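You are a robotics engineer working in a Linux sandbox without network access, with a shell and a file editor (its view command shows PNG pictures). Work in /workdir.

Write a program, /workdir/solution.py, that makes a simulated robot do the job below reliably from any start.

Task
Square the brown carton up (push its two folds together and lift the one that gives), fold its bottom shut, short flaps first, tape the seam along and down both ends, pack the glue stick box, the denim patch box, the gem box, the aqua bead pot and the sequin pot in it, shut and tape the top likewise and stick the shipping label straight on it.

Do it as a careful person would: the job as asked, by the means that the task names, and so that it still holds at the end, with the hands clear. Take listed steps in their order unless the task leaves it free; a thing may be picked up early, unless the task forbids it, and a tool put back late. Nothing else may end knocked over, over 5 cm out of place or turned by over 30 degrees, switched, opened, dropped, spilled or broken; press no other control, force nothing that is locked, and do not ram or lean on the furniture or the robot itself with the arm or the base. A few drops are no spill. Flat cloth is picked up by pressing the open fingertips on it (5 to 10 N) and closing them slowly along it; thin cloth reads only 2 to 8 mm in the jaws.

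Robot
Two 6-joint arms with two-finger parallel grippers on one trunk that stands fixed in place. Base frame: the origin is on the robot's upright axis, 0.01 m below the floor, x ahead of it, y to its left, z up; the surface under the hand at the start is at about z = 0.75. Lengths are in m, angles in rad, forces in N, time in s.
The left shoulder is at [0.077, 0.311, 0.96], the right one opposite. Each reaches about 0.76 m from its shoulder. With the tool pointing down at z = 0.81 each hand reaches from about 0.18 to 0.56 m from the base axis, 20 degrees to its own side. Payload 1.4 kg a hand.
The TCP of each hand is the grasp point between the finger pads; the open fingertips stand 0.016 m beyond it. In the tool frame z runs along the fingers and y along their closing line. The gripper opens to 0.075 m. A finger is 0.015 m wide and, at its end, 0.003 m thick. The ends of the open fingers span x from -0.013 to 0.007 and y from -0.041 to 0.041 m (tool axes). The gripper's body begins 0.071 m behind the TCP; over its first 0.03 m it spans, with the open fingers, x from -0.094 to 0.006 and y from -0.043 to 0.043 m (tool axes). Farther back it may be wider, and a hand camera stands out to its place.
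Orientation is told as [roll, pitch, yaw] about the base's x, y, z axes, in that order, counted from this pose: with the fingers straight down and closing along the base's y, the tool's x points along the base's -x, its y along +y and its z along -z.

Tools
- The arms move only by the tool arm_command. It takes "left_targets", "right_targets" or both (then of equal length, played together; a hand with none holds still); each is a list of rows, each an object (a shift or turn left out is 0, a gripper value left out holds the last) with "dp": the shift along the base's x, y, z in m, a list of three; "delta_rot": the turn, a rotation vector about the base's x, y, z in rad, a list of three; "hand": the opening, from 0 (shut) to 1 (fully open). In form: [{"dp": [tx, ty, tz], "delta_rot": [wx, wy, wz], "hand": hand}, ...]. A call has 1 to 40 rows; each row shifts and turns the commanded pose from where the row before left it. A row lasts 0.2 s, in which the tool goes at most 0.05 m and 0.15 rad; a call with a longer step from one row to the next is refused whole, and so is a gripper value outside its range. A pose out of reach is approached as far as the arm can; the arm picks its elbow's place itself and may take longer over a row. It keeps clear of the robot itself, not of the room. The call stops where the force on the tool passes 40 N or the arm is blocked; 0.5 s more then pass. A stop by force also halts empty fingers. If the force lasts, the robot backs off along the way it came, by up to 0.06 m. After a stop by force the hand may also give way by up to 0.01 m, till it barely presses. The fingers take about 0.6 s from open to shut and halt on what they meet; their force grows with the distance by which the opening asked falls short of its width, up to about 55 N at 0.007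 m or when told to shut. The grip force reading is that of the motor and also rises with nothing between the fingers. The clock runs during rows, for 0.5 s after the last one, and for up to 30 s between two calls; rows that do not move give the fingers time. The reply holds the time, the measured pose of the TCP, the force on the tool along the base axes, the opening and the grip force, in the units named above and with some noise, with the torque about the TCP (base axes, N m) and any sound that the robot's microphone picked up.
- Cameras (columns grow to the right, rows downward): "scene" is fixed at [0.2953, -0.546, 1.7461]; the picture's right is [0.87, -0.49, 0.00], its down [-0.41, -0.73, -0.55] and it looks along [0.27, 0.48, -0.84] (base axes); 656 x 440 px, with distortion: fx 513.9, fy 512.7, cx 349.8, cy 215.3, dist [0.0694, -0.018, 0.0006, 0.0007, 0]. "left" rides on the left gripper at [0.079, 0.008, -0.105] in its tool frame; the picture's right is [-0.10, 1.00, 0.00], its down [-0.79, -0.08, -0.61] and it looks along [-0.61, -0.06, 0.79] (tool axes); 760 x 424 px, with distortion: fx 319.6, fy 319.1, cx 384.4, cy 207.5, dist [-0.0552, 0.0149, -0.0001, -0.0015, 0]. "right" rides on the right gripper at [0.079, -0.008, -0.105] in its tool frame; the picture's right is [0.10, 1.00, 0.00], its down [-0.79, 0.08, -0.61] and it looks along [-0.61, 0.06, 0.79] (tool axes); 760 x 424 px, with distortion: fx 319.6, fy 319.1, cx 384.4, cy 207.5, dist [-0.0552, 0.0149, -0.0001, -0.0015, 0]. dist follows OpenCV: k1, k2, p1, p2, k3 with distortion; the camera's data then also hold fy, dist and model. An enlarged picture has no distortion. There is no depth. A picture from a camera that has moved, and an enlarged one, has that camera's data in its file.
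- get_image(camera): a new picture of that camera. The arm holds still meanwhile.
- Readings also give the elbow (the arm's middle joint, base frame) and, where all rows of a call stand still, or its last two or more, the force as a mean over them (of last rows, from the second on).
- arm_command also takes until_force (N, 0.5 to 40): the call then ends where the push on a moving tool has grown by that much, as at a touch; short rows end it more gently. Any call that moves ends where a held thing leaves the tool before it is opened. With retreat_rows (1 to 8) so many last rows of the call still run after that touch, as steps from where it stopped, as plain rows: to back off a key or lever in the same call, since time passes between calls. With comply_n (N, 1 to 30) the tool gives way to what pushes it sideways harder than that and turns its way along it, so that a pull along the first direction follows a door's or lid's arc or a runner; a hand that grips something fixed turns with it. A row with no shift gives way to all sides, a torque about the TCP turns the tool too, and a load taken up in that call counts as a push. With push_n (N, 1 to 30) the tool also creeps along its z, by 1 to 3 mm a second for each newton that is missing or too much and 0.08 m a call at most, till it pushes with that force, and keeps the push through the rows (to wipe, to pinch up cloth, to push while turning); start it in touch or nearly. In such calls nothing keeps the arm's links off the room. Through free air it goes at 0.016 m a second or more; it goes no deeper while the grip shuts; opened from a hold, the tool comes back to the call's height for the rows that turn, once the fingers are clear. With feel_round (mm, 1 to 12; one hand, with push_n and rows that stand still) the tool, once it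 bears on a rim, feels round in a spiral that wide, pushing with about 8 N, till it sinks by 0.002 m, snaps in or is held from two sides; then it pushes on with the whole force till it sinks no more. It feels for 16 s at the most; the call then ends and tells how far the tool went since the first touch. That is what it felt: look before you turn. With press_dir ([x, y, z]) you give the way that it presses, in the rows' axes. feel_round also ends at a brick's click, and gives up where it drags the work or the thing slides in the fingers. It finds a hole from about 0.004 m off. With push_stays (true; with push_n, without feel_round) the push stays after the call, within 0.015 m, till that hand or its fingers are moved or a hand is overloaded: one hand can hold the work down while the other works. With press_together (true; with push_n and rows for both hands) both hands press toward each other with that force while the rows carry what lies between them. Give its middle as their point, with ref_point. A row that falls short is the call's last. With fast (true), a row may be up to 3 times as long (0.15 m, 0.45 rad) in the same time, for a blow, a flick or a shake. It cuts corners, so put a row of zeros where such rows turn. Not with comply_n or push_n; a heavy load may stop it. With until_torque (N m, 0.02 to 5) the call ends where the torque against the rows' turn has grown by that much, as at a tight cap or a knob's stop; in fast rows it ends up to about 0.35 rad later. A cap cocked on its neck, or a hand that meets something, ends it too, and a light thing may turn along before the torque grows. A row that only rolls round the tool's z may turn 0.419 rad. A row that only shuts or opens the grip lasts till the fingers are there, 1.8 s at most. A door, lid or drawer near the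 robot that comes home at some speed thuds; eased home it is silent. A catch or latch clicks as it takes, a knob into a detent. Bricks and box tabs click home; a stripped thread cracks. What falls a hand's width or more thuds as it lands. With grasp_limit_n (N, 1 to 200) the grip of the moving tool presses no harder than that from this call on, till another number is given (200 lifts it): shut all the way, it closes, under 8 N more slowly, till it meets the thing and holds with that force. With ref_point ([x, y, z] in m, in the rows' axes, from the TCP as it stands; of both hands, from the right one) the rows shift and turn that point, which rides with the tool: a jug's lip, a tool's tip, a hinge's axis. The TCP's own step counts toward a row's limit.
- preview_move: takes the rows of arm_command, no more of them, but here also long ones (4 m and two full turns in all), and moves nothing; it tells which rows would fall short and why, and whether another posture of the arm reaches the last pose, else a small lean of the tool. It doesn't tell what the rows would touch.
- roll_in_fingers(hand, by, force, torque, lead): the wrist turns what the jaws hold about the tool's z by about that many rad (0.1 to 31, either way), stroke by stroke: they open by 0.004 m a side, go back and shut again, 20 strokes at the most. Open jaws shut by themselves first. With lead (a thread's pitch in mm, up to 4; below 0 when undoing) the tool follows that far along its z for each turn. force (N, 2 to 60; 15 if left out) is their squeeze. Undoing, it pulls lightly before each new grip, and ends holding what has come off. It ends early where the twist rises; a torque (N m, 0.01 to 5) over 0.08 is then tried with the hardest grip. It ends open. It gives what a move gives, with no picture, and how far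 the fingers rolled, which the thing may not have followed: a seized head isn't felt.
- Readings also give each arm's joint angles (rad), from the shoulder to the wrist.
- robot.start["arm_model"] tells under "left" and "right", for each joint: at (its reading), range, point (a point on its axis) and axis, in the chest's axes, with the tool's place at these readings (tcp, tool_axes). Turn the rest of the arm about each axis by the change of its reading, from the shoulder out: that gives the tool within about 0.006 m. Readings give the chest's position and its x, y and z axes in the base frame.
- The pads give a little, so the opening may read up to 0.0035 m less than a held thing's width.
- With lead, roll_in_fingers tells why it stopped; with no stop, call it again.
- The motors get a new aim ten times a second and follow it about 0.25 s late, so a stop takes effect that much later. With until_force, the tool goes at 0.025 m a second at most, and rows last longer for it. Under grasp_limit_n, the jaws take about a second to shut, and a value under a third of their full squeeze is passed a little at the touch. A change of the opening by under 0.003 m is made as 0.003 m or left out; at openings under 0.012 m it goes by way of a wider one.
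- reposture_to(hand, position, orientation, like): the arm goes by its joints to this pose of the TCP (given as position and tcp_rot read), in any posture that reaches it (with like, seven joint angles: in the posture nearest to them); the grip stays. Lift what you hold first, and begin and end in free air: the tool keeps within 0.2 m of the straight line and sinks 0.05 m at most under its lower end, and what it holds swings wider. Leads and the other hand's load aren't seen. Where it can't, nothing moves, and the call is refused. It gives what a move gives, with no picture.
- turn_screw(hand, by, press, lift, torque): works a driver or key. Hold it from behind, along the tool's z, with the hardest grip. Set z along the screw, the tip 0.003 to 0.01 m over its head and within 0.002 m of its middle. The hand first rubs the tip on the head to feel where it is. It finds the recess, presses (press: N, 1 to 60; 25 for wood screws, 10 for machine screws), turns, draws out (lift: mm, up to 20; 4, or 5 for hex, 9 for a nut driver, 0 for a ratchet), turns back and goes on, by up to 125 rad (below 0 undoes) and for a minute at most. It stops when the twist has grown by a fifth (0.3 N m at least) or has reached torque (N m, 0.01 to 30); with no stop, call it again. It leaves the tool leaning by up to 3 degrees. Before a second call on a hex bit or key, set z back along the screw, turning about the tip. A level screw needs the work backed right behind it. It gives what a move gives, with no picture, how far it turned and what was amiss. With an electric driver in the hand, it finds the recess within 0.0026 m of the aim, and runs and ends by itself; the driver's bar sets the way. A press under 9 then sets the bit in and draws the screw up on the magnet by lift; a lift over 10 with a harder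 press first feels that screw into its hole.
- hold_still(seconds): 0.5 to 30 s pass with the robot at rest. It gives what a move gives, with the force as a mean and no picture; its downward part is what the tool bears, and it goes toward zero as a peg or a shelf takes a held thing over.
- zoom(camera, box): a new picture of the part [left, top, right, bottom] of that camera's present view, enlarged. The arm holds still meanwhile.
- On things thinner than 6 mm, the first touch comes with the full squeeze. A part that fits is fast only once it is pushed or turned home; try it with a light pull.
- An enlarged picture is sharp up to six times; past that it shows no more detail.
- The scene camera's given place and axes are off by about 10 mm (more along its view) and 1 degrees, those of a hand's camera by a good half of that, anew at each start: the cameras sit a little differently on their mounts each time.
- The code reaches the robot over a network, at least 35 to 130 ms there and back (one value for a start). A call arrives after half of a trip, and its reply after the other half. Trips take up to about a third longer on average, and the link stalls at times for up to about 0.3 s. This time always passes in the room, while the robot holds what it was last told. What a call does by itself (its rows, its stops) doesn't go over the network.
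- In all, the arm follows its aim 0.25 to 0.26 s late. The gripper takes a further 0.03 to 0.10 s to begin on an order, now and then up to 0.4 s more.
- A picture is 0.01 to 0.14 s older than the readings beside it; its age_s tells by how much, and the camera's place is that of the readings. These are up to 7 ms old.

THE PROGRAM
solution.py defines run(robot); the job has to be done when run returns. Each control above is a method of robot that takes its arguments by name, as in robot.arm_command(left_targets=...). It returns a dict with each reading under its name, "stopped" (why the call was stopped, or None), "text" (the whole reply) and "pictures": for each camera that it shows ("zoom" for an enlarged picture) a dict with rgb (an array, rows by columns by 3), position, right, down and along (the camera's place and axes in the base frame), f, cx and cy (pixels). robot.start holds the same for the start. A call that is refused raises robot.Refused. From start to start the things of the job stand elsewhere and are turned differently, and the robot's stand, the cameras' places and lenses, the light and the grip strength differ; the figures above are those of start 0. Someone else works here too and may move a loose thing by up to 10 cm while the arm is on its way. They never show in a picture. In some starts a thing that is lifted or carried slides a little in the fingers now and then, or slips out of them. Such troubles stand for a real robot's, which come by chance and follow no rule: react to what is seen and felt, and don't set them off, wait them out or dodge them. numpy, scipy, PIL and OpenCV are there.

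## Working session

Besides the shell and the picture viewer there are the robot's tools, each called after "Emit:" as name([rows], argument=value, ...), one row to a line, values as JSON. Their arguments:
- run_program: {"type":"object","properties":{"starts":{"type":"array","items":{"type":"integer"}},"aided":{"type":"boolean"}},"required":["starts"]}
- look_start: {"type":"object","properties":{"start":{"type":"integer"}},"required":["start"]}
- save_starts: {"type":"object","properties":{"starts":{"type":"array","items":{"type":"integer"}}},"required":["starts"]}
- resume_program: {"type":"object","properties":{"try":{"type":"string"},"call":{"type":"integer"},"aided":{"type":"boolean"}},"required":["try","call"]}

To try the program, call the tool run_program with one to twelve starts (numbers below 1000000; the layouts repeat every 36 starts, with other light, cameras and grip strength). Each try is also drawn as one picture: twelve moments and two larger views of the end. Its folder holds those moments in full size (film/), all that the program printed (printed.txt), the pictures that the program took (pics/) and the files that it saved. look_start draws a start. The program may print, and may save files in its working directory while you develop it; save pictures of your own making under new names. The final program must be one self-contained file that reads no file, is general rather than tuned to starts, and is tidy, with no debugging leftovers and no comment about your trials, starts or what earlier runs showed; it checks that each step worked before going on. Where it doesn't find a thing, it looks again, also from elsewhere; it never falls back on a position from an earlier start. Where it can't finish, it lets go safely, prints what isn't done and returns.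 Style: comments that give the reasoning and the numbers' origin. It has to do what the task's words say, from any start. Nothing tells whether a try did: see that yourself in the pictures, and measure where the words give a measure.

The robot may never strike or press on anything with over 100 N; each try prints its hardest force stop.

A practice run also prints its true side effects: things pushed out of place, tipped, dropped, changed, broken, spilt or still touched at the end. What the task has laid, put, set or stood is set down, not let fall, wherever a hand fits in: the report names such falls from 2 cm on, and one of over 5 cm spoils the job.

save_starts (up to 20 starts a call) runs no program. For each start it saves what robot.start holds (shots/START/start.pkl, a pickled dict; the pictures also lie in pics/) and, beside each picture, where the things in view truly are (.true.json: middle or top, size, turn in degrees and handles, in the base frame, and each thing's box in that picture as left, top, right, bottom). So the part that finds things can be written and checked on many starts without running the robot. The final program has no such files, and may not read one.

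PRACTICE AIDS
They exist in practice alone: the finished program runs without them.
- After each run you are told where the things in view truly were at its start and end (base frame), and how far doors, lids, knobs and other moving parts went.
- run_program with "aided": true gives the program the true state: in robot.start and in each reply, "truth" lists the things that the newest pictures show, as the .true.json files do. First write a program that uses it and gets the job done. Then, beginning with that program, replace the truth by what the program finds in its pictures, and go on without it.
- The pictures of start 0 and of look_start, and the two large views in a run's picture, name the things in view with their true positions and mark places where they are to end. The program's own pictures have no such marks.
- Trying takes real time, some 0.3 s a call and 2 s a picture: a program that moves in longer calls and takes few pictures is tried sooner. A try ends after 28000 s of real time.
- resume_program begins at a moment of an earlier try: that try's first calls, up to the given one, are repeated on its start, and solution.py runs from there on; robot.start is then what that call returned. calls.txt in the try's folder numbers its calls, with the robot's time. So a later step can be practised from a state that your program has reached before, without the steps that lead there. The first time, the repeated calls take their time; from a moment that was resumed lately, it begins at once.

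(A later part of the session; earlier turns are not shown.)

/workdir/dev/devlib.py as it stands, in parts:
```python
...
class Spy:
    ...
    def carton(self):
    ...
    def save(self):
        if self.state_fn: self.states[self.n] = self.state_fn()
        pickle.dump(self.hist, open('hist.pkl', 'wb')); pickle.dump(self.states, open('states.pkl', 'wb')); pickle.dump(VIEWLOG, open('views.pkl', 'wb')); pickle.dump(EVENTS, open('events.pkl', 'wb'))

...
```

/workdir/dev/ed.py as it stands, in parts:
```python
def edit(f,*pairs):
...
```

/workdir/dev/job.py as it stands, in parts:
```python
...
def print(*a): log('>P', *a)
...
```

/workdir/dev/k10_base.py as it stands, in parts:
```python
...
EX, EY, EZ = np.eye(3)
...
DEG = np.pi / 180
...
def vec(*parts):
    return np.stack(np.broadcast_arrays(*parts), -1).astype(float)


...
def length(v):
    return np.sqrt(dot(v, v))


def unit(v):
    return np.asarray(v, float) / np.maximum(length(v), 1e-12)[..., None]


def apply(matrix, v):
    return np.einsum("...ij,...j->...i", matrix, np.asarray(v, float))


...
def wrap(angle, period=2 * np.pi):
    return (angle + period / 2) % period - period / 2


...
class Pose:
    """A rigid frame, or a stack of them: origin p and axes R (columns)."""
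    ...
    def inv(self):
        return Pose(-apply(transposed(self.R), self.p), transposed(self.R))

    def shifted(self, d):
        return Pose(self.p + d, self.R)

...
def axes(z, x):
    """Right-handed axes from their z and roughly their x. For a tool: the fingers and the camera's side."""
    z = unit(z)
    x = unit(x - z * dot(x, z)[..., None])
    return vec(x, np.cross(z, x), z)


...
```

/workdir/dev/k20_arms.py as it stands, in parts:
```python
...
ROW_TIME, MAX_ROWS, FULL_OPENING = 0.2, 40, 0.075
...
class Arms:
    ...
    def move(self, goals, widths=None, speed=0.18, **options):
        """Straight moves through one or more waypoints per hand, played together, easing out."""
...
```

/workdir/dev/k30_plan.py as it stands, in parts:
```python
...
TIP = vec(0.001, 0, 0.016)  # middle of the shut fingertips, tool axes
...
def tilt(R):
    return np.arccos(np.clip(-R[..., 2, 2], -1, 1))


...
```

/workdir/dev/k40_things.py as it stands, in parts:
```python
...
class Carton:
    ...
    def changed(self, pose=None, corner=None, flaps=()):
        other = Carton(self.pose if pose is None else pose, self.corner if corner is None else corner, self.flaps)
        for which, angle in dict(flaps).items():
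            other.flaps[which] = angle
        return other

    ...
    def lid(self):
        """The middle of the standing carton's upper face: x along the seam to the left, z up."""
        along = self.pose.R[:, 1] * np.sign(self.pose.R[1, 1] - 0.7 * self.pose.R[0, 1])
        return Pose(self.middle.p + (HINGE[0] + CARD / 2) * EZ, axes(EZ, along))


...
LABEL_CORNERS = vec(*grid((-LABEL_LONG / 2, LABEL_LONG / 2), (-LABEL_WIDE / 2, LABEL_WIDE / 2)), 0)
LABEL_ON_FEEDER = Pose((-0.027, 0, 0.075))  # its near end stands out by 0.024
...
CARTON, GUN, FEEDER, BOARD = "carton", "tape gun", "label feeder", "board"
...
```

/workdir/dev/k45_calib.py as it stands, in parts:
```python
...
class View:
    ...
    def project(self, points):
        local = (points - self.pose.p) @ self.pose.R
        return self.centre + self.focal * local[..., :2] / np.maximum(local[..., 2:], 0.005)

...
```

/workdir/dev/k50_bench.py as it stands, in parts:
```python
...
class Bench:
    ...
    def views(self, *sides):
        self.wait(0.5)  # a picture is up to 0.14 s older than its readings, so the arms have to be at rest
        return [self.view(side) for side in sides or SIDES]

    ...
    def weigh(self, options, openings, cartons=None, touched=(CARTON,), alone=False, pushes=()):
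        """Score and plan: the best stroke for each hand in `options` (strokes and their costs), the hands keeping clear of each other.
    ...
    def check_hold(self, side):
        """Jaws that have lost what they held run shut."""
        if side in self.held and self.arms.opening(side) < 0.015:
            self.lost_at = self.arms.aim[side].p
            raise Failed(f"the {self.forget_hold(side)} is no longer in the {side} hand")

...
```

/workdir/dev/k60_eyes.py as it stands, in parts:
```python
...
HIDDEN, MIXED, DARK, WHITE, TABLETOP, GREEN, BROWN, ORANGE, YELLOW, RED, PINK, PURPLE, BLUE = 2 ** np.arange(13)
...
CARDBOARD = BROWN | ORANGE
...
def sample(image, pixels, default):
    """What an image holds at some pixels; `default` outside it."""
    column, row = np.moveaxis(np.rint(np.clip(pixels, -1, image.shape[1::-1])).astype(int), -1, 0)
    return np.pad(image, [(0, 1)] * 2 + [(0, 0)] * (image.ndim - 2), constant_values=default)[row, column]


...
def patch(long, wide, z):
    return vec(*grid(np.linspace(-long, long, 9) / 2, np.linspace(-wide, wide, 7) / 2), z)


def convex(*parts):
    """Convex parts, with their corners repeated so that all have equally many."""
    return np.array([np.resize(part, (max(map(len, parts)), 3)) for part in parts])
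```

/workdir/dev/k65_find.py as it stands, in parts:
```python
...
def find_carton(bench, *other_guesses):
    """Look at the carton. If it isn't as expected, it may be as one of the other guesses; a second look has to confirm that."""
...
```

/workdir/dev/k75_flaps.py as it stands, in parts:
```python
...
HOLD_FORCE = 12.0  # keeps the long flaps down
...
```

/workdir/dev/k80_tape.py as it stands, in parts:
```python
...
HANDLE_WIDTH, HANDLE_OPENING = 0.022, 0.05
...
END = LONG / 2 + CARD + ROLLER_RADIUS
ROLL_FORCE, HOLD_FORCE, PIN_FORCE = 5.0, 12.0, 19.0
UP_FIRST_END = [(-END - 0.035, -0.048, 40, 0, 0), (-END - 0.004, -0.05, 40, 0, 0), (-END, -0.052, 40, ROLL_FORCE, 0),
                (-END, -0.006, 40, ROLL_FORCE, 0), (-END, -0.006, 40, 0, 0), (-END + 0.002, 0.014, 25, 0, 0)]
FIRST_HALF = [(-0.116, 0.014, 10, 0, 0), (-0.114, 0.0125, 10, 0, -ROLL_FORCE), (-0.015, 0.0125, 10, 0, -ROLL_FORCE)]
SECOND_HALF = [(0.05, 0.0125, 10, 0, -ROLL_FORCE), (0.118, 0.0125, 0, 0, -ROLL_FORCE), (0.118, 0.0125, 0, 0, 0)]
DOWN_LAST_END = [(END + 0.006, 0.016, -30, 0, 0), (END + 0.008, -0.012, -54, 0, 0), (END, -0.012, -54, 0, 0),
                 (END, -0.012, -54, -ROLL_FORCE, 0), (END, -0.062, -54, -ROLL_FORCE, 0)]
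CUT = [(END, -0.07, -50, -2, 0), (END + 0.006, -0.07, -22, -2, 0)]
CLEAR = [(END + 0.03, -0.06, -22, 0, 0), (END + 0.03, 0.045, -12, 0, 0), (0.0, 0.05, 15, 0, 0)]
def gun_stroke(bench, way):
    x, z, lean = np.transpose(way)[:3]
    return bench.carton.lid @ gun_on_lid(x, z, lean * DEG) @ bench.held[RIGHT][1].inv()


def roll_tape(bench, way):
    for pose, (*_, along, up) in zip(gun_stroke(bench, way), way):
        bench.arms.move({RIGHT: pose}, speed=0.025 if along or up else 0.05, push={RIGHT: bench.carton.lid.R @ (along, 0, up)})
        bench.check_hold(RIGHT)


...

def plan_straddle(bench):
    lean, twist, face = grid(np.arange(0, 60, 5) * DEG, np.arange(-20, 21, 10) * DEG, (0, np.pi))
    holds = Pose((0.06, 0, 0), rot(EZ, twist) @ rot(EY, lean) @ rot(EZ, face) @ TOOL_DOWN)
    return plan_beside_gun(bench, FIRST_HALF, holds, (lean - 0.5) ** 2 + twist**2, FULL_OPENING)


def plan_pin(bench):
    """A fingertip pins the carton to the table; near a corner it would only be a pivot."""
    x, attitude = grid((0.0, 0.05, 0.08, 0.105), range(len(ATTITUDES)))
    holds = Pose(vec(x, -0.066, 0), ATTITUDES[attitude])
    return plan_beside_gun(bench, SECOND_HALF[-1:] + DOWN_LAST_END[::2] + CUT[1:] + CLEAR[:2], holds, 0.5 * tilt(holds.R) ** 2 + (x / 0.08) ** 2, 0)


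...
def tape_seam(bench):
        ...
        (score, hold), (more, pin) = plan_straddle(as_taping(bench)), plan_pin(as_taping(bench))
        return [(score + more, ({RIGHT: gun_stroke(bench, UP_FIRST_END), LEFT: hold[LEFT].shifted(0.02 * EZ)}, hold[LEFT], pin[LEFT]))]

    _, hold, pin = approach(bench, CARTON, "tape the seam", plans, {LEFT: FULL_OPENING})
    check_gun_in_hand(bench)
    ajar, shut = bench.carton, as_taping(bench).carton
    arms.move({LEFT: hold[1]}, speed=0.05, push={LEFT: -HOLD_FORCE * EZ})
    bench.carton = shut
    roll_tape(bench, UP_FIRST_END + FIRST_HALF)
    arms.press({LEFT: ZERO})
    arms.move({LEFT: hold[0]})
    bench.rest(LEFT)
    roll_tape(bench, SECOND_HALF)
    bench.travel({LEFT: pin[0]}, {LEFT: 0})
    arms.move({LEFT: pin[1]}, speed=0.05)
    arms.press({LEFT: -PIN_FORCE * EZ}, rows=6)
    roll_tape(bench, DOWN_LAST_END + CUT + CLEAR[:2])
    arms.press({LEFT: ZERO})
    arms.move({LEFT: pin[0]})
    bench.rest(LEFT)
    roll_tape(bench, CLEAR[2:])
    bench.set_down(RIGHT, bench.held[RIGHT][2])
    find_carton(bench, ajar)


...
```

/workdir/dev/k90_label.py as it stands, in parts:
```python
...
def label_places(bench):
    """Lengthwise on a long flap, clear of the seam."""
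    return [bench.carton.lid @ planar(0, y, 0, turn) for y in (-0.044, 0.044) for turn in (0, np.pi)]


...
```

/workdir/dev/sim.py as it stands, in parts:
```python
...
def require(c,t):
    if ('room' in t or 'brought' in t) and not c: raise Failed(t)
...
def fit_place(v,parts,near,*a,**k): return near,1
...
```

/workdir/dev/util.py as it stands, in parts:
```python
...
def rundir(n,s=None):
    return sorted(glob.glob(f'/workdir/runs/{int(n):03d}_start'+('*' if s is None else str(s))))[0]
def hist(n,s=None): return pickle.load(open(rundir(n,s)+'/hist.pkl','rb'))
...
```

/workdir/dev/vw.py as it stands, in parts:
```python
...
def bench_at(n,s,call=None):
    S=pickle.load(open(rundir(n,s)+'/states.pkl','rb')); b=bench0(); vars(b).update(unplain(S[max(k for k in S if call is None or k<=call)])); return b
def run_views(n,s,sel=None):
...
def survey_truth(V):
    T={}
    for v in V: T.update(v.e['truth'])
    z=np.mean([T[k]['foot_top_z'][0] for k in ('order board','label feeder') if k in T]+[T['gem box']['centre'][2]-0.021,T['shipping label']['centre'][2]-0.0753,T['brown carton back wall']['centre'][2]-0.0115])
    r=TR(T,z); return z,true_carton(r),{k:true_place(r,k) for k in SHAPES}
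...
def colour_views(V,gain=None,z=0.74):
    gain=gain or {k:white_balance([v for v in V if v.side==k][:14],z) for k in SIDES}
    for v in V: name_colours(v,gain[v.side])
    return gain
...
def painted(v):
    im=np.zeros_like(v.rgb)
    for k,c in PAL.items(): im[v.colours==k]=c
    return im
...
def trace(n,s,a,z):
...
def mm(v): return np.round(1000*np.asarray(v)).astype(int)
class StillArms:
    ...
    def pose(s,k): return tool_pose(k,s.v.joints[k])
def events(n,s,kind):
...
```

```bash
cd /workdir && cat dev/R; dev/R 66 0 1 3 4 7 9 11 14 19 22 28 30 2>&1 | cut -c1-220; grep -h "rip\|snap" runs/066_start7/log.txt | cut -c1-260 | head -14
```

```text
#!/bin/bash
# R run starts : tape sounds call by call
r=$1; shift
for s in "$@"; do awk -v s=$s '/^> STEP/{st=$3; if(st==5||st==10) printf "\n%s/%s ",s,st} /heard:.*(rip|snap)/{t=$0; sub(/.*heard: /,"",t); gsub(/rip/,"r",t); gsub(/snap/,"S",t); gsub(/, /,"",t); n=substr($1,2); printf "%s%s:%s ",(st==5||st==10)?"":"(" st ")",(n-p>30)?n:"+" (n-p),t; p=n}' /workdir/runs/$(printf %03d $r)_start$s/log.txt; done; echo

0/5 352:rr +4:r +1:rr +4:rrr +1:rrr +9:r +1:r +4:S 
3/5 351:r +1:r +4:r +1:rr +4:rr +1:rrr +9:r +1:r +4:S 
3/10 895:r +1:r +4:r +1:rr +4:rr +1:rrr +9:r +1:rSr +1:r +3:S 
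4/5 368:rr +4:r +1:r +2:S 
7/5 465:r +1:r +4:r +1:rr +4:rr +1:rrr +9:r +1:r +4:S 
7/10 919:r +1:r +4:r +1:rr +4:rr +1:rrr +9:r +1:rSr +1:r +3:S 
11/5 363:r +1:r +4:r +1:rr +4:rr +1:rrr +9:r +1:r +4:S 
14/5 343:r +1:r +3:r +2:rr +4:rr +1:rrr +9:r +1:r +4:S 
19/5 415:r +1:r +4:r +1:rr +4:rr +1:rrr +9:r +1:r +8:S 
19/10 834:r +1:r +4:r +1:rr +4:rr +1:rrr +9:r +1:rSr +1:r +3:S 
22/5 328:r +1:r +4:r +1:rr +4:rr +1:rrr +9:r +1:r +4:S 
28/5 340:r +1:r +3:r +2:rr +4:rr +1:rrr +9:r +1:r +4:S 
28/10 821:r +1:r +4:r +1:rr +4:rr +1:rrr +8:r +2:rSr +4:S 
#465 arm_ t=891.9 | R[ 0.662 -0.224  0.988] e[ 0 -3 -4] r[ 0  0 -1] F[20 -7 -7] w21.8  !! heard: rip
#466 arm_ t=894.8 | R[ 0.664 -0.223  1.03 ] e[ 2 -2 -8] r[0 0 0] F[ 7 -5 -9] w21.8  !! heard: rip
#470 arm_ t=902.1 | R[ 0.584 -0.158  1.11 ] e[ 3 -2 -2] r[0 0 0] F[ 4 -2  7] w21.8 C[0.397, -0.117, 0.874] y-39 t90 bb=90 fb=90 lb=90 rb=90 W=90.3  !! heard: rip
#471 arm_ t=907.2 | R[ 0.509 -0.099  1.112] e[ 5 -5  0] r[-1 -2 -1] F[ 9 -1  4] w21.8  !! heard: rip, rip
#475 arm_ t=917.3 | R[ 0.457 -0.057  1.114] e[ 4 -4  2] r[ 0 -2 -1] F[7 0 1] w21.8  !! heard: rip, rip
#476 arm_ t=922.4 | R[0.378 0.007 1.122] e[ 2 -3  2] r[ 0 -1 -1] F[7 3 3] w21.8  !! heard: rip, rip, rip
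#485 arm_ t=944.7 | R[0.233 0.123 1.035] e[-1 -1 -7] r[-1  0  0] F[-4  9 -6] w21.8  !! heard: rip
#486 arm_ t=947.7 | R[0.234 0.124 0.991] e[ 0  0 -1] r[ 0 -1  0] F[-6  4  1] w21.8  !! heard: rip
#490 arm_ t=958.4 | R[0.307 0.064 1.148] e[ 0 -1 -6] r[-1  1  0] F[  0   3 -10] w21.8  !! heard: snap
#919 arm_ t=1819.0 | R[ 0.676 -0.154  0.904] e[ 1 -4 -6] r[ 0  1 -1] F[16 -4 -7] w21.8 C[0.503, 0.077, 0.789] y-34 t90 bb=90 bt=90 fb=90 ft=89 lb=90 lt=90 W=90.3  !! heard: rip
#920 arm_ t=1821.9 | R[ 0.675 -0.154  0.944] e[  0  -3 -12] r[0 0 0] F[  6  -4 -11] w21.8  !! heard: rip
#924 arm_ t=1829.0 | R[ 0.591 -0.091  1.026] e[ 1 -1 -3] r[0 0 0] F[ 3 -2  6] w21.8 C[0.503, 0.077, 0.789] y-34 t90 bb=90 bt=90 fb=90 ft=90 lb=90 lt=90 W=90.3  !! heard: rip
#925 arm_ t=1834.0 | R[ 0.514 -0.037  1.029] e[ 4 -4  0] r[-1 -2 -1] F[9 2 0] w21.8  !! heard: rip, rip
#929 arm_ t=1844.2 | R[0.46  0.001 1.031] e[ 4 -4  1] r[ 0 -2 -1] F[ 6  1 -1] w21.8 C[0.503, 0.077, 0.789] y-34 t90 bt=90 fb=90 ft=90 lt=90 rt=90 W=90.3  !! heard: rip, rip
```

```bash
cd /workdir && cat dev/k30_plan.py
```

```text
# ----------------------------------------------------------------------------
# Keeping clear: the arms as balls, everything else as boxes
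# ----------------------------------------------------------------------------
TIP = vec(0.001, 0, 0.016)  # middle of the shut fingertips, tool axes
# x, y, z and radius in mm, measured in pictures of one hand taken by the other.
FINGER_BALLS = np.array([[1, 1, 12, 4], [0, 2, 0, 6], [-11, 1, -2, 5], [-1, 3, -16, 7], [-24, 2, -16, 6],
                         [-4, 7, -33, 11], [-22, 5, -32, 9], [-41, 4, -34, 9], [-62, 6, -46, 9],
                         [-8, 12, -56, 16], [-44, 12, -56, 16], [-80, 12, -57, 16]]) / 1000
HAND_BALLS = np.array([[-18, 26, -76, 18], [-18, -26, -76, 18], [-70, 26, -76, 18], [-70, -26, -76, 18],
                       [-44, 0, -100, 32], [-44, 0, -132, 32], [-44, 0, -166, 36],
                       [83, 0, -123, 29], [45, 0, -120, 12], [12, 0, -115, 12]]) / 1000
LINK_BALLS = [np.array([[0, 0, 140, 50], [0, 0, 205, 50], [0, 0, 264, 62]]) / 1000,
              np.array([[-45, 0, 60, 42], [-32, 0, 115, 40], [-19, 0, 170, 40], [-9, 0, 212, 42]]) / 1000,
              np.array([[0, 0, 0, 48], [-35, 0, 38, 32], [-62, 0, 74, 44]]) / 1000]
AT_TIP = 6  # so many of the first balls make up the fingertips


class Boxes:
    """Oriented boxes: a stack of poses with their half sizes."""

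    def __init__(self, pose=Pose(np.zeros((0, 3))), half=np.zeros((0, 3))):
        self.pose = Pose(np.reshape(pose.p, (-1, 3)), np.reshape(pose.R, (-1, 3, 3)))
        self.half = np.reshape(half, (-1, 3))

    @classmethod
    def spanning(cls, *ranges):
        """From (x0, x1, y0, y1, z0, z1) for each box."""
        ranges = np.reshape(ranges, (-1, 3, 2))
        return cls(Pose(ranges.mean(-1)), np.ptp(ranges, axis=-1) / 2)

    def __add__(self, other):
        pose = Pose(np.vstack([self.pose.p, other.pose.p]), np.vstack([self.pose.R, other.pose.R]))
        return Boxes(pose, np.vstack([self.half, other.half]))

    def __getitem__(self, index):
        return Boxes(self.pose[index], self.half[index])

    def at(self, pose):
        return Boxes(pose @ self.pose, self.half)

    def distance(self, points):
        flat = np.reshape(points, (-1, 3)).T
        nearest = np.full(flat.shape[1], 1.0)
        for centre, turn, half in zip(self.pose.p, self.pose.R, self.half):
            out = np.abs(turn.T @ flat - (centre @ turn)[:, None]) - half[:, None]
            nearest = np.minimum(nearest, np.sqrt((np.maximum(out, 0) ** 2).sum(0)) + np.minimum(out.max(0), 0))
        return nearest.reshape(np.shape(points)[:-1])

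    def hide(self, eye, points):
        """Which points lie behind one of the boxes, taken as thin sheets."""
        near, far = self.pose.inv() @ eye, self.pose.inv() @ points[..., None, :]
        share = near[:, 2:] / (near[:, 2:] - far[..., 2:])
        return ((np.abs(share - 0.5) < 0.5) & (np.abs(near + share * (far - near)) < self.half)).all(-1).any(-1)

    def corners(self):
        return self.pose[:, None] @ (self.half[:, None] * vec(*grid(*[(-1, 1)] * 3)))

    def balls(self, size=0.02):
        """Balls that fill the boxes, for things that a hand carries."""
        found = []
        for pose, half in zip(self.pose, self.half):
            radius = np.clip(half.min(), 0.005, size)
            inner = np.maximum(half - radius, 0)
            points = vec(*grid(*[np.linspace(-h, h, int(np.ceil(h / size - 0.2)) + 1) for h in inner]))
            found.append(np.c_[pose @ (points - points.mean(0)), np.full(len(points), radius)])
        return np.vstack(found)


HOPELESS = 40.0  # score of a stroke that is out of reach or would collide
NO_BALLS = np.zeros((0, 4))
# The stand, the trunk and the two arms' bases, as preview_move outlines them.
ROBOT_BODY = Boxes.spanning((-0.2, 0.16, -0.42, 0.42, 0.3, 0.85), (-0.2, 0, -0.2, 0.2, 0.85, 1.7),
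                            (0.01, 0.11, 0.25, 0.35, 0.85, 1.0), (0.01, 0.11, -0.35, -0.25, 0.85, 1.0))


def arm_balls(side, q, opening, load=NO_BALLS):
    """Centres (..., n, 3) and radii of the balls of an arm: fingertips first, then hand, links and load."""
    frames = link_frames(side, q[..., None, :])
    fingers = np.repeat(FINGER_BALLS + (0, opening / 2, 0, 0), 2, 0)
    fingers[1::2, 1] *= -1
    parts = list(zip([frames[3]] + frames[2::-1] + [frames[3]],
                     [np.vstack([fingers, HAND_BALLS])] + LINK_BALLS[::-1] + [load]))
    return (np.concatenate([frame @ balls[:, :3] for frame, balls in parts], -2),
            np.concatenate([balls[:, 3] for _, balls in parts]))


class Arm:
    """An arm with its jaws at an `opening`, carrying the balls `load` and exerting `efforts`."""

    def __init__(self, side, opening, load, efforts):
        self.side, self.opening, self.load = side, opening, load
        self.efforts = [(force, point) for force, point in efforts if force.any()]

    def true_balls(self, q):
        return arm_balls(self.side, q, self.opening, self.load)

    def sent_balls(self, q):
        """Where its command lies. The robot keeps clear of itself by that, and cuts short the rows that don't."""
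        bend = bearing(self.side, q, self.efforts) / JOINT_STIFFNESS if self.efforts else 0
        centres, radii = arm_balls(self.side, q + bend - JOINT_ZERO[self.side], self.opening)
        return centres - ROOT_SHIFT[self.side], radii

    def at(self, pose):
        q = arm_posture(self.side, pose)[0]
        return self.true_balls(q), self.sent_balls(q)


def gaps_between(balls, fixed_balls):
    (centres, radii), (others, sizes) = balls, fixed_balls
    squared = dot(centres, centres)[..., None] + dot(others, others) - 2 * centres @ others.T
    return np.sqrt(np.abs(squared)) - radii[:, None] - sizes


class Space:
    """What an `arm` has to keep clear of.

    `avoid` is never to be touched. `work` may be touched by the fingertips and the load, and come the
    closer to the hand the nearer it is to the tips. `other` holds the other arm's balls, if it is near.
    """

    def __init__(self, arm, avoid, work=Boxes(), other=None):
        self.side, self.arm, self.avoid, self.work, self.other = arm.side, arm, avoid, work, other

    def spare(self, q):
        """By how much (m) each posture is clearer than it needs to be."""
        (centres, radii), sent = self.arm.true_balls(q), self.arm.sent_balls(q)
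        own = slice(AT_TIP, len(radii) - len(self.arm.load))
        from_tip = length(centres[..., own, :] - centres[..., :2, :].mean(-2, keepdims=True)) - self.arm.opening / 2
        spares = [(self.avoid + ROBOT_BODY).distance(centres) - radii - 0.012,
                  self.work.distance(centres[..., own, :]) - radii[own] - np.clip(0.15 * (from_tip - 0.06), -0.005, 0.012),
                  3 * (ROBOT_BODY.distance(sent[0]) - sent[1] - 0.013)]
        if self.other:
            # The robot wants some 0.015 round the links, and each command leads by 0.006 for friction.
            is_link = np.maximum(sent[1][:, None], self.other[1][1]) > HAND_BALLS[:, 3].max()
            spares += [gaps_between((centres, radii), self.other[0]).min(-1) - 0.016,
                       2 * (gaps_between(sent, self.other[1]) - 0.005 - 0.025 * is_link).min(-1)]
        return np.min([spare.min(-1) for spare in spares], 0)

    def route(self, start, goal):
        """A clear way between two poses as a list of poses."""
        rng = np.random.default_rng(0)
        ends = np.clip(arm_posture(self.side, stacked([start, goal]))[0], JOINT_LOW, JOINT_HIGH)
        at_ends = np.minimum(self.spare(ends) - 0.002, 0.006)
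        shares = np.linspace(0, 1, 9)[1:, None]
        vias = np.array([ends[0] * (1 - s) + ends[1] * s for s in (1 / 3, 2 / 3)])
        raised = stacked([start, goal])[None].shifted(vec(0, 0, [0.03, 0.06, 0.1, 0.15, 0.2])[:, None])
        tries = np.concatenate([vias[None], arm_posture(self.side, raised)[0]])
        for attempt in range(16):
            tries = np.clip(tries, np.minimum(JOINT_LOW + (0.1, 0.1, 0.5, 0.1, 0.1, 0.1), ends.min(0)),
                            np.maximum(JOINT_HIGH - 0.1, ends.max(0)))
            knots = np.concatenate([np.broadcast_to(ends[:1], (len(tries), 1, 6)), tries,
                                    np.broadcast_to(ends[1:], (len(tries), 1, 6))], 1)
            q = (knots[:, :-1, None] * (1 - shares) + knots[:, 1:, None] * shares).reshape(len(tries), -1, 6)
            poses = tool_pose(self.side, q)
            need = np.minimum(np.minimum(at_ends[0] + 0.15 * length(poses.p - start.p),
                                         at_ends[1] + 0.15 * length(poses.p - goal.p)), 0.012)
            short = np.maximum(need - self.spare(q), 0)
            # The rows give poses, not joints, so the way must not need a second posture for any of them.
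            short += 0.05 * (np.abs(arm_posture(self.side, poses)[0] - q).max(-1) > 0.01)
            score = 300 * (short.max(1) + short.mean(1)) + length(np.diff(knots, axis=1) * (2, 2, 1.5, 1, 1, 0.4)).sum(1)
            pick = score.argmin()
            if short[pick].max() < 0.002 and attempt != 1:
                break
            spread = rng.choice([0.05, 0.15, 0.4], (60, 1, 1))
            noise = rng.normal(size=(60, 2, 6)) * 0.7 + rng.normal(size=(60, 1, 6)) * 0.7
            tries = np.concatenate([tries[pick:pick + 1], tries[pick] + spread * noise])
        if short[pick].max() > 0.014:
            raise Failed(f"the {self.side} hand has no clear way to {np.round(goal.p, 3)}")
        return list(poses[pick][:-1]) + [goal]


def best_stroke(spaces, strokes, cost):
    """Index and score of the best among strokes, a (candidates, steps) stack of TCP poses, with a space per step.

    To its `cost` is added: 0 if it is well within reach and clear, about 1 where it only just is, more beyond.
    """
    bound = np.broadcast_to(cost, len(strokes)).astype(float)
    room = np.full(len(strokes), np.inf)
    for step in range(len(spaces)):
        alive = np.flatnonzero((room > 0) & (bound < HOPELESS))
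        room[alive] = np.minimum(room[alive], margin(spaces[0].side, strokes[alive, step]))
    bound += np.where(room > 0, excess(room, 0.25, -0.16), HOPELESS)
    order, best = np.argsort(bound), (0, HOPELESS)
    steps = list(range(len(spaces)))
    for first in range(0, len(order), 150):
        batch = order[first:first + 150]
        if bound[batch[0]] >= best[1]:
            break
        score = bound[batch]
        for step in list(steps):
            space = spaces[step]
            spare = space.spare(arm_posture(space.side, strokes[batch, step])[0])
            score = np.maximum(score, bound[batch] + excess(spare, 0.008, -0.012))
            keep = score < best[1]
            batch, score = batch[keep], score[keep]
            if keep.mean() < 0.5:  # the step that rules out most is tried first from now on
                steps.insert(0, steps.pop(steps.index(step)))
            if not len(batch):
                break
        else:
            best = batch[score.argmin()], score.min()
    return best


def tilt(R):
    return np.arccos(np.clip(-R[..., 2, 2], -1, 1))


def overhang(R, toward, up=EZ):
    """By what angle the shut fingers lean out over their tip in a direction. One of their edges slopes by 42 degrees."""
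    edges = apply(R[..., None, :, :], [[0, 0.13, -1], [0, -0.13, -1], [-0.9, 0.13, -1], [-0.9, -0.13, -1]])
    return np.arctan2(dot(edges, toward), dot(edges, up)).max(-1)


# The ways to hold the hand among which a step chooses.
ATTITUDES = down(*grid(np.arange(-165, 181, 15) * DEG, np.arange(-40, 101, 10) * DEG, np.arange(-70, 71, 10) * DEG))
```

```bash
cd /workdir && cat /tmp/mf.py | head -30; cat > /tmp/t1.py <<'E'
exec(open('/workdir/dev/vw.py').read())
H=hist(66,7); print([h.get('heard') for h in H if h.get('heard')][:5], [k for k in H[470] if 'left' not in k and 'right' not in k])
for s in (0,3,4,7,11,14,19,22,28):
    for e,load in events(66,s,'carton'):
        if e['step'] not in (5,10): continue
        b,V=load(); c=e['got']; lid=c.lid
        x=np.linspace(-0.11,0.11,12)
        out=[]
        for v in V:
            S=[np.median(sample(v.saturation,v.project(lid@vec(x[:,None],np.array(y),0)),np.nan),1) for y in ((-0.014,-0.008,0.008,0.014),(-0.06,-0.045,0.045,0.06))]
            out.append(S[0]-S[1])
        print(s,e['step'],e['n'],np.round(c.flaps[c.up]/DEG),np.round(100*np.nanmax(out,0)).astype(int),np.round(100*np.nanmin(out,0)).astype(int))
E
python3 /tmp/t1.py
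```

```text
exec(open('/workdir/dev/vw.py').read())
def cases(pat='*'):
    for f in sorted(glob.glob(f'/tmp/ev/{pat}.pkl')):
        e,st,VV=pickle.load(open(f,'rb')); e=unplain(e); V=[]
        for d in VV:
            v=object.__new__(View); vars(v).update(unplain(d)); V.append(v)
        b=object.__new__(Bench); vars(b).update(unplain(st)); b.held={}
        yield os.path.basename(f)[:-4],e,b,V
['rip', 'rip', 'rip', 'rip, rip', 'rip, rip'] ['stopped', 'text', 't', 'chest position', 'chest axes', 'heard', 'truth', 'n', 'call', 'aim', 'sent', 'push', 'wanted', 'going', 'trim', 'offset', 'width', 'point', 'burden', 'root']
0 5 392 [90. 90. 90. 90.] [39 38 39 37 36 36 36 35 33 33 31 32] [31 24 24 24 24 25 26 26 26 25 24 23]
3 5 394 [90. 90. 90. 90.] [40 39 40 39 38 38 37 36 36 35 36 37] [35 30 30 29 30 30 31 31 31 30 29 27]
3 10 872 [52. 84. 53. 87.] [-10   6   7   8  24  34  22  18   7   7   3 -11] [-17 -21 -23 -21 -26 -29 -28 -27 -21 -21 -18 -45]
3 10 936 [90. 90. 90. 90.] [40 39 40 39 38 37 36 36 36 36 36 37] [26 30 30 30 31 30 31 31 31 31 30 29]
4 5 425 [90. 90. 90. 90.] [ 0  1  0 -2  8 27 20 32 15  7  5  1] [-13 -17  -4  -4  -7  -1   2  -2 -33 -26 -16 -19]Traceback (most recent call last):
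  File "/tmp/t1.py", line 6, in <module>
    b,V=load(); c=e['got']; lid=c.lid
        ~~~~^^
  File "<string>", line 81, in load
IndexError: list index out of range
```

```bash
cd /workdir && cat > /tmp/t1.py <<'E'
exec(open('/workdir/dev/vw.py').read())
ims=[]
for s in (0,3,7,11,14,19,22,28):
    L=pickle.load(open(rundir(66,s)+'/views.pkl','rb'))
    for e,load in events(66,s,'carton'):
        c=e['got']
        if e['step'] not in (5,10) or c.flaps[c.up].min()<1.5: continue
        b,V=load(); lid=c.lid
        ns={x['n'] for x in L[e['views'][1]:e['views'][1]+2]}; W=run_views(66,s,lambda x:x['n'] in ns); colour_views(W,b.gains)
        x=np.linspace(-0.11,0.11,12); z=-np.array([0.008,0.02,0.032,0.044,0.054])
        def contrast(v,x,z):
            S=[np.median(sample(v.saturation,v.project(lid@vec(np.reshape(x,(-1,1)),np.array(y),np.reshape(z,(-1,1)))),np.nan),1) for y in ((-0.014,-0.008,0.008,0.014),(-0.06,-0.045,0.045,0.06))]
            return np.round(100*np.nan_to_num(S[0]-S[1],nan=-9)).astype(int)
        print(s,e['step'],'top',[contrast(v,x,0).min() for v in V+W],'ends',[(contrast(v,k*0.1237,z).tolist(),round(float(unit(lid.inv()@v.pose.p-(k*.124,0,-.03))[0]),2)) for v,k in zip(W,(1,-1))])
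        if s in (3,7): ims.append(np.hstack([cv2.resize(v.rgb,None,fx=.5,fy=.5) for v in W]))
save(np.vstack(ims))
E
python3 /tmp/t1.py | sed 's/np.int64//g'
```

```text
0 5 top [(23), (31), (22), (-900)] ends [([24, -900, -900, -900, -900], 0.6), ([-900, -900, -900, -900, -900], -0.08)]
3 5 top [(27), (35), (33), (33)] ends [([15, 16, 46, 46, 46], 0.53), ([-900, -900, -900, -900, -900], -0.19)]
3 10 top [(29), (26), (32), (33)] ends [([12, 10, 10, 7, -900], 0.59), ([15, -900, -900, -900, -900], -0.26)]
7 5 top [(27), (32), (30), (31)] ends [([20, 17, 18, 17, 16], 0.52), ([8, 6, 3, 0, 0], -0.3)]
7 10 top [(24), (-7), (28), (-900)] ends [([16, 15, 16, 14, -900], 0.56), ([-900, -900, -900, -900, -900], -0.2)]
11 5 top [(11), (36), (-900), (37)] ends [([-900, -900, -900, -900, -900], 0.54), ([12, 14, 15, 15, 21], -0.14)]
14 5 top [(22), (31), (29), (30)] ends [([22, 21, 21, 21, 22], 0.52), ([17, -900, -900, -900, -900], -0.18)]
19 5 top [(21), (33), (19), (32)] ends [([24, -900, -900, -900, -900], 0.59), ([24, 22, -900, -900, -900], -0.24)]
19 10 top [(24), (35), (24), (30)] ends [([15, 14, 12, 13, -900], 0.57), ([42, 36, 36, 35, 37], -0.3)]
22 5 top [(27), (34), (32), (31)] ends [([35, 15, 15, 14, 14], 0.54), ([-900, -900, -900, -900, -900], -0.15)]
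28 5 top [(24), (33), (23), (30)] ends [([27, -900, -900, -900, -900], 0.6), ([10, 11, 11, -900, -900], -0.2)]
28 10 top [(25), (29), (31), (-900)] ends [([15, 13, 9, -900, -900], 0.57), ([-900, -900, -900, -900, -900], -0.19)]
```

View /workdir/dev/m.png

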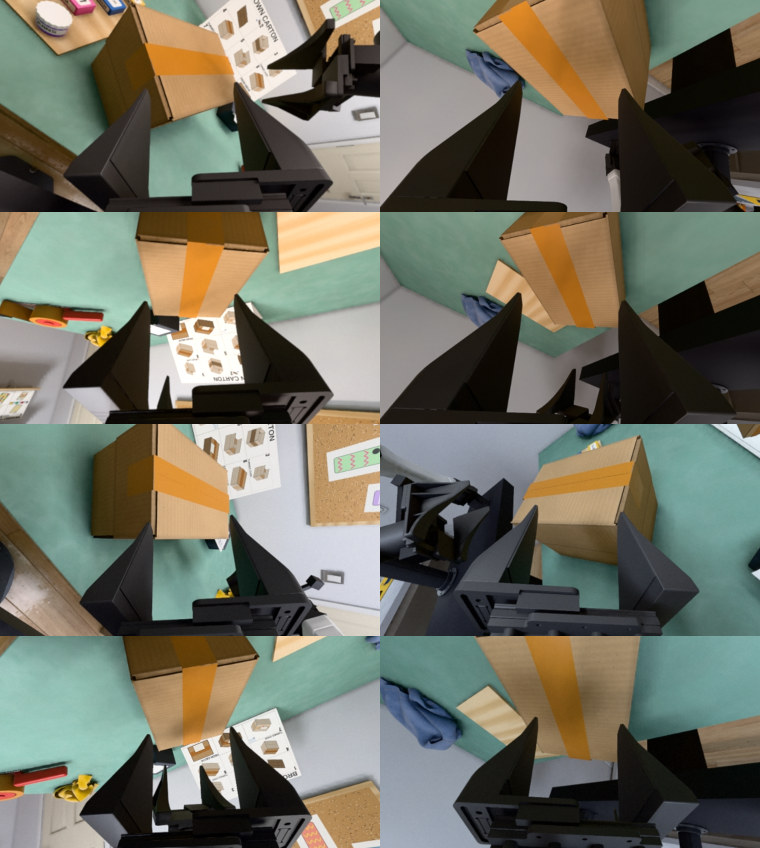

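```bash
cd /workdir && cat > /tmp/t2.py <<'E'
exec(open('/workdir/dev/vw.py').read())
for s,a in ((0,352),(3,351),(3,895),(4,368),(7,465),(7,919),(11,363),(14,343),(19,415),(19,834),(22,328),(28,340),(28,821)):
    b=bench_at(66,s,a); out=[]; 
    S=pickle.load(open(rundir(66,s)+'/states.pkl','rb'))
    for h,c,P in trace(66,s,a-3,a+24):
        if not np.any(h['push']['right']): continue
        r=P['right']@h['point']['right']; aim=Pose(*h['aim']['right'])@h['point']['right']
        li=b.carton.lid.inv()
        x=li@aim
        if abs(x[0])>0.13 or x[0]<-0.1: out.append(f"{mm(x)[[0,2]]}:{mm((li@r)-x)[[0,2]]}t{mm(li@c.lid.p)[0]}")
    print(s,a,' '.join(out[:7]).replace('  ',' ').replace('[ ','['))
E
python3 /tmp/t2.py
```

```text
0 352 [-136 -52]:[-1 -4]t3 [-136  -6]:[-2 -6]t3 [-114  13]:[-1 1]t3 [136 -12]:[1 -2]t3 [136 -62]:[2 0]t3 [136 -70]:[-2 1]t3 [142 -70]:[14 17]t3
3 351 [-136 -52]:[-1 -4]t4 [-136  -6]:[-1 -8]t4 [-114  13]:[-2 -5]t4 [136 -12]:[1 -5]t4 [136 -62]:[1 0]t4 [136 -70]:[-2 0]t4 [142 -70]:[8 16]t4
3 895 [-136 -52]:[-3 -2]t1 [-136  -6]:[-4 -8]t1 [-114  13]:[2 -5]t1 [136 -12]:[0 -8]t1 [136 -62]:[-1 0]t1 [136 -70]:[-4 -2]t1 [142 -70]:[9 11]t1
4 368 [-136 -52]:[0 -3]t5 [-136  -6]:[4 -4]t7 [-114  13]:[-21 -21]t3 [136 -12]:[-52 21]t236 [136 -62]:[-62 57]t236 [136 -70]:[-58 54]t236 [142 -70]:[-72 21]t236
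7 465 [-136 -52]:[-2 -4]t3 [-136  -6]:[-3 -8]t3 [-114  13]:[-4 -2]t3 [136 -12]:[-1 -5]t3 [136 -62]:[-1 0]t2 [136 -70]:[-4 -2]t2 [142 -70]:[11 13]t2
7 919 [-136 -52]:[-2 -4]t2 [-136  -6]:[-2 -12]t2 [-114  13]:[0 -3]t2 [136 -12]:[0 -12]t2 [136 -62]:[-1 0]t2 [136 -70]:[-3 -3]t2 [142 -70]:[10 12]t2
11 363 [-136 -52]:[-1 -4]t2 [-136  -6]:[-1 -9]t2 [-114  13]:[1 -3]t2 [136 -12]:[1 -5]t2 [136 -62]:[0 -1]t2 [136 -70]:[-3 -1]t2 [142 -70]:[11 14]t2
14 343 [-136 -52]:[-2 -5]t2 [-136  -6]:[-2 -8]t2 [-114  13]:[-3 -1]t2 [136 -12]:[0 -9]t1 [136 -62]:[1 -1]t1 [136 -70]:[-2 -1]t1 [142 -70]:[11 16]t1
19 415 [-136 -52]:[-2 -5]t2 [-136  -6]:[-3 -11]t2 [-114  13]:[2 -3]t2 [136 -12]:[-1 -6]t1 [136 -62]:[-2 3]t1 [136 -70]:[-5 -2]t1 [142 -70]:[9 14]t1
19 834 [-136 -52]:[-3 -4]t1 [-136  -6]:[-2 -7]t1 [-114  13]:[3 -3]t1 [136 -12]:[-1 -5]t1 [136 -62]:[-2 2]t1 [136 -70]:[-5 -3]t1 [142 -70]:[10 13]t1
22 328 [-136 -52]:[-1 -4]t3 [-136  -6]:[-1 -10]t3 [-114  13]:[-1 -2]t3 [136 -12]:[0 -8]t3 [136 -62]:[1 1]t3 [136 -70]:[-3 0]t3 [142 -70]:[8 17]t3
28 340 [-136 -52]:[1 -3]t5 [-136  -6]:[1 -8]t5 [-114  13]:[1 -1]t5 [136 -12]:[4 -5]t5 [136 -62]:[3 0]t5 [136 -70]:[0 -3]t5 [142 -70]:[13 16]t5
28 821 [-136 -52]:[-2 -5]t1 [-136  -6]:[-2 -10]t1 [-114  13]:[-3 -2]t1 [136 -12]:[9 -7]t0 [136 -62]:[7 1]t0 [136 -70]:[4 -3]t0 [142 -70]:[16 22]t0
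```

```bash
cd /workdir && cat > /tmp/e1.py <<'E'
exec(open('/workdir/dev/ed.py').read())
edit('k80',
("ROLL_FORCE, HOLD_FORCE, PIN_FORCE = 5.0, 12.0, 19.0","ROLL_FORCE, PIN_FORCE = 5.0, 19.0"),
(("UP_FIRST_END = [","SECOND_HALF = ["),'''UP_FIRST_END = [(-END - 0.035, -0.048, 40, 0, 0), (-END - 0.004, -0.05, 40, 0, 0), (-END, -0.052, 40, ROLL_FORCE, 0),
                (-END, -0.006, 40, ROLL_FORCE, 0)]
OVER_THE_EDGE = [(-END, -0.006, 40, 0, 0), (-END + 0.002, 0.016, 25, 0, 0)]
FIRST_HALF = [(-0.112, 0.016, 10, 0, 0), (-0.111, 0.0125, 10, 0, -ROLL_FORCE), (-0.015, 0.0125, 10, 0, -ROLL_FORCE)]
'''),
(("def roll_tape","def plan_straddle"),'''def gun_pushes(bench, way):
    along, up = np.transpose(way)[3:]
    return apply(bench.carton.lid.R, vec(along, 0, up))


def roller_miss(bench):
    """How far the roller is from where it is wanted, in the lid's axes."""
    arms = bench.arms
    return (arms.pose(RIGHT) @ arms.point[RIGHT] - arms.aim[RIGHT] @ arms.point[RIGHT]) @ bench.carton.lid.R


def roll_tape(bench, way):
    """Lead the roller along a way. Returns whether tape was heard to come off the roll."""
    heard = ""
    for pose, push in zip(gun_stroke(bench, way), gun_pushes(bench, way)):
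        bench.arms.move({RIGHT: pose}, speed=0.025 if push.any() else 0.05, push={RIGHT: push})
        heard += bench.arms.reply.get("heard") or ""
        bench.check_hold(RIGHT)
        require(push[2] > -1 or length(roller_miss(bench)) < 0.022, "the roller has left the seam")
    return "rip" in heard


def plan_beside_gun(bench, way, holds, cost, opening, force):
    """The best of the left hand's `holds` on the lid (poses of its fingertips) while the gun goes its `way`."""
    way, pressing = way[:1] + way, np.r_[0, np.ones(len(way))][:, None]
    strokes = bench.carton.lid @ holds[:, None].shifted(0.05 * (1 - pressing) * EZ) @ Pose(-TIP)
    return bench.weigh({RIGHT: (gun_stroke(bench, way)[None], 0), LEFT: (strokes, cost)}, {LEFT: opening, RIGHT: HANDLE_WIDTH},
                       pushes={LEFT: -force * pressing * EZ, RIGHT: gun_pushes(bench, way)})


'''),
("twist**2, FULL_OPENING)","twist**2, FULL_OPENING, HOLD_FORCE)"),
("""    return plan_beside_gun(bench, SECOND_HALF[-1:] + DOWN_LAST_END[::2] + CUT[1:] + CLEAR[:2], holds, 0.5 * tilt(holds.R) ** 2 + (x / 0.08) ** 2, 0)""",
"""    way = SECOND_HALF[-1:] + DOWN_LAST_END[::2] + CUT[1:] + CLEAR[:2]
    return plan_beside_gun(bench, way, holds, 0.5 * tilt(holds.R) ** 2 + (x / 0.08) ** 2, 0, PIN_FORCE)"""),
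("""    roll_tape(bench, UP_FIRST_END + FIRST_HALF)
""","""    ran = [roll_tape(bench, UP_FIRST_END)]
    # Pressed on the end, the roller tells better than the pictures where that is.
    bench.carton = shut.changed(shut.pose.shifted(np.clip(roller_miss(bench)[0], -0.012, 0.012) * shut.lid.R[:, 0]))
    ran.append(roll_tape(bench, OVER_THE_EDGE + FIRST_HALF))
"""),
("    roll_tape(bench, SECOND_HALF)\n","    ran.append(roll_tape(bench, SECOND_HALF))\n"),
("    roll_tape(bench, DOWN_LAST_END + CUT + CLEAR[:2])\n","    ran.append(roll_tape(bench, DOWN_LAST_END + CUT + CLEAR[:2]))\n"),
(("    find_carton(bench, ajar)",None),'''    views = find_carton(bench, ajar)
    require(all(ran), "the tape was not heard to run all the way")  # neither camera gets round to the far end
    require(tape_shows(views, bench.carton), "the tape does not hold the seam shut")


def tape_shows(views, carton):
    """Whether the flaps are down and the seam is, all along, of a deeper colour than the card beside it (by 0.2 to 0.4 if taped)."""
    x = np.linspace(-0.1, 0.1, 11)[:, None]
    on, beside = [[np.median(sample(view.saturation, view.project(carton.lid @ vec(x, y * vec(-1, -0.7, 0.7, 1), 0)), unseen), 1)
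                   for view in views] for y, unseen in ((0.013, 0), (0.06, 1))]
    return carton.flaps[carton.up].min() > 85 * DEG and np.subtract(on, beside).max(0).min() > 0.13
'''))
E
python3 /tmp/e1.py; cat dev/ed.py; cat dev/stubs.py; cat dev/S; grep -n "tape_holds" dev/*.py | cut -c1-100
```

```text
def edit(f,*pairs):
    import glob
    f,=glob.glob('/workdir/dev/'+f+'*.py') if not f.endswith('.py') else ['/workdir/dev/'+f]
    s=open(f).read()
    for a,b in pairs:
        if isinstance(a,tuple):
            i=s.index(a[0]); j=s.index(a[1],i+1) if a[1] else len(s); s=s[:i]+b+s[j:]
        else:
            assert s.count(a)==1,(f,a,s.count(a)); s=s.replace(a,b)
    open(f,'w').write(s)
KinArms.jaws=lambda s,w,**o: s.width.update(w)
#!/bin/bash
# S first,last layouts...   (two processes)
export OMP_NUM_THREADS=1 OPENBLAS_NUM_THREADS=1; r=$1; shift
echo "$@" | tr ' ' '\n' | xargs -P2 -n1 python3 /workdir/dev/sim.py $r 2>&1 | tee /tmp/sim.txt | sort -n -s
dev/k95_main.py:49:    require(tape_holds(bench), "the tape does not hold all along")
```

```bash
cd /workdir && cat > /tmp/t3.py <<'E'
exec(open('/workdir/dev/vw.py').read())
D=pickle.load(open('/tmp/label.pkl','rb')); print(type(D), len(D)); x=D[list(D)[0]] if isinstance(D,dict) else D[0]; print(list(D) if isinstance(D,dict) else '', type(x), [type(y) for y in x], [len(y) for y in x if hasattr(y,'__len__')])
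D=pickle.load(open('/tmp/inside.pkl','rb')); print(type(D), len(D)); x=D[list(D)[0]] if isinstance(D,dict) else D[0]; print(list(D) if isinstance(D,dict) else '',type(x), [type(y) for y in x], [len(y) for y in x if hasattr(y,'__len__')])
E
python3 /tmp/t3.py; dev/X 66 7 11 | cut -c1-200 | grep -v "^#" | head -40
```

```text
<class 'list'> 4
 <class 'tuple'> [<class 'int'>, <class 'int'>, <class 'list'>, <class 'tuple'>, <class 'numpy.float64'>] [3, 3]
<class 'list'> 8
 <class 'tuple'> [<class 'int'>, <class 'int'>, <class 'dict'>, <class 'tuple'>, <class 'numpy.float64'>] [11, 3]
> STEP 11 #968 t=1933
>P While sticking the label on: the label was not where it had been seen.
> #992 C (.440,.005,56) up1 c90 90,90,90,90 90,90,90,90 | moved d[-3 0 0] r0 c0 f-0@3 
> #1067 C (.440,.005,56) up1 c90 90,90,90,90 90,90,90,90 | moved d[-3 0 0] r0 c0 f-0@3 
```

```bash
cd /workdir && grep -n "locate label\|locate" runs/066_start7/log.txt | tail -4; cat > /tmp/t3.py <<'E'
exec(open('/workdir/dev/vw.py').read())
ims=[]
for s in (3,7,19,28):
    L=pickle.load(open(rundir(66,s)+'/views.pkl','rb'))
    e,load=[x for x in events(66,s,'carton') if x[0]['step']==11][-1]
    b,V=load(); b.carton=e['got']
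    m=[x for x,_ in events(66,s,'moved') if x['step']==11][-1]
    n=L[m['views'][0]-1]['n']; W=run_views(66,s,lambda x:x['n']==n); colour_views(W,b.gains); w=W[0]
    lab=b.places[FEEDER]@LABEL_ON_FEEDER
    pts=lab@(patch(0.07,0.055,0)+0.012*EX); seen=sample(w.colours,w.project(pts),HIDDEN)
    print(s,w.side,'feeder',{int(k):int((seen==k).sum()) for k in np.unique(seen)})
    t=V[0].e['truth'].get('shipping label') or V[1].e['truth']['shipping label']
    for goal in label_places(b)[::2]:
        p,q=fit_place(V,convex(LABEL_CORNERS),goal,WHITE,CARDBOARD); d=b.carton.lid.inv()@p
        print('   ',round(q,2),mm(d.p),round(d.yaw/DEG,1),'true',mm(e['truth'].lid.inv()@(np.array(t['centre'])+b.off)),round(wrap(t['yaw']*DEG+np.pi/2-e['truth'].lid.yaw,np.pi)/DEG,1))
    im=w.rgb.copy()
    for p in w.project(pts): cv2.circle(im,tuple(np.int32(p)),2,(255,0,255),-1)
    ims.append(np.hstack([cv2.resize(i,None,fx=.42,fy=.42,interpolation=cv2.INTER_AREA) for i in (im,V[0].rgb,painted(V[1]))]))
save(np.vstack(ims))
E
python3 /tmp/t3.py
```

```text
1124:- #1076 locate tape gun True [-2 -5  0] 0
1157:- #1106 locate tape gun True [5 0 0] 0
1164:- #1110 locate tape gun True [6 1 0] 0
1178:- #1124 locate tape gun True [5 2 0] 1
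3 right feeder {1: 6, 4: 56, 4096: 1}
    0.73 [  3 -49   0] 0.3 true [  2 -48   1] 0.2
    0.0 [ 0 44  0] -0.0 true [  2 -48   1] 0.2
7 right feeder {4: 60, 4096: 3}
    0.0 [  0 -44   0] -0.0 true [-6 42  0] -0.6
    0.83 [-6 42  0] 1.7 true [-6 42  0] -0.6
19 right feeder {1: 10, 4: 50, 4096: 3}
    0.0 [  0 -44   0] -0.0 true [-2 48  0] 0.0
    0.74 [-3 49  0] -0.5 true [-2 48  0] 0.0
28 right feeder {4: 63}
    0.81 [ -3 -46   0] 1.2 true [ -4 -45   0] 0.7
    0.0 [ 0 44  0] -0.0 true [ -4 -45   0] 0.7
```

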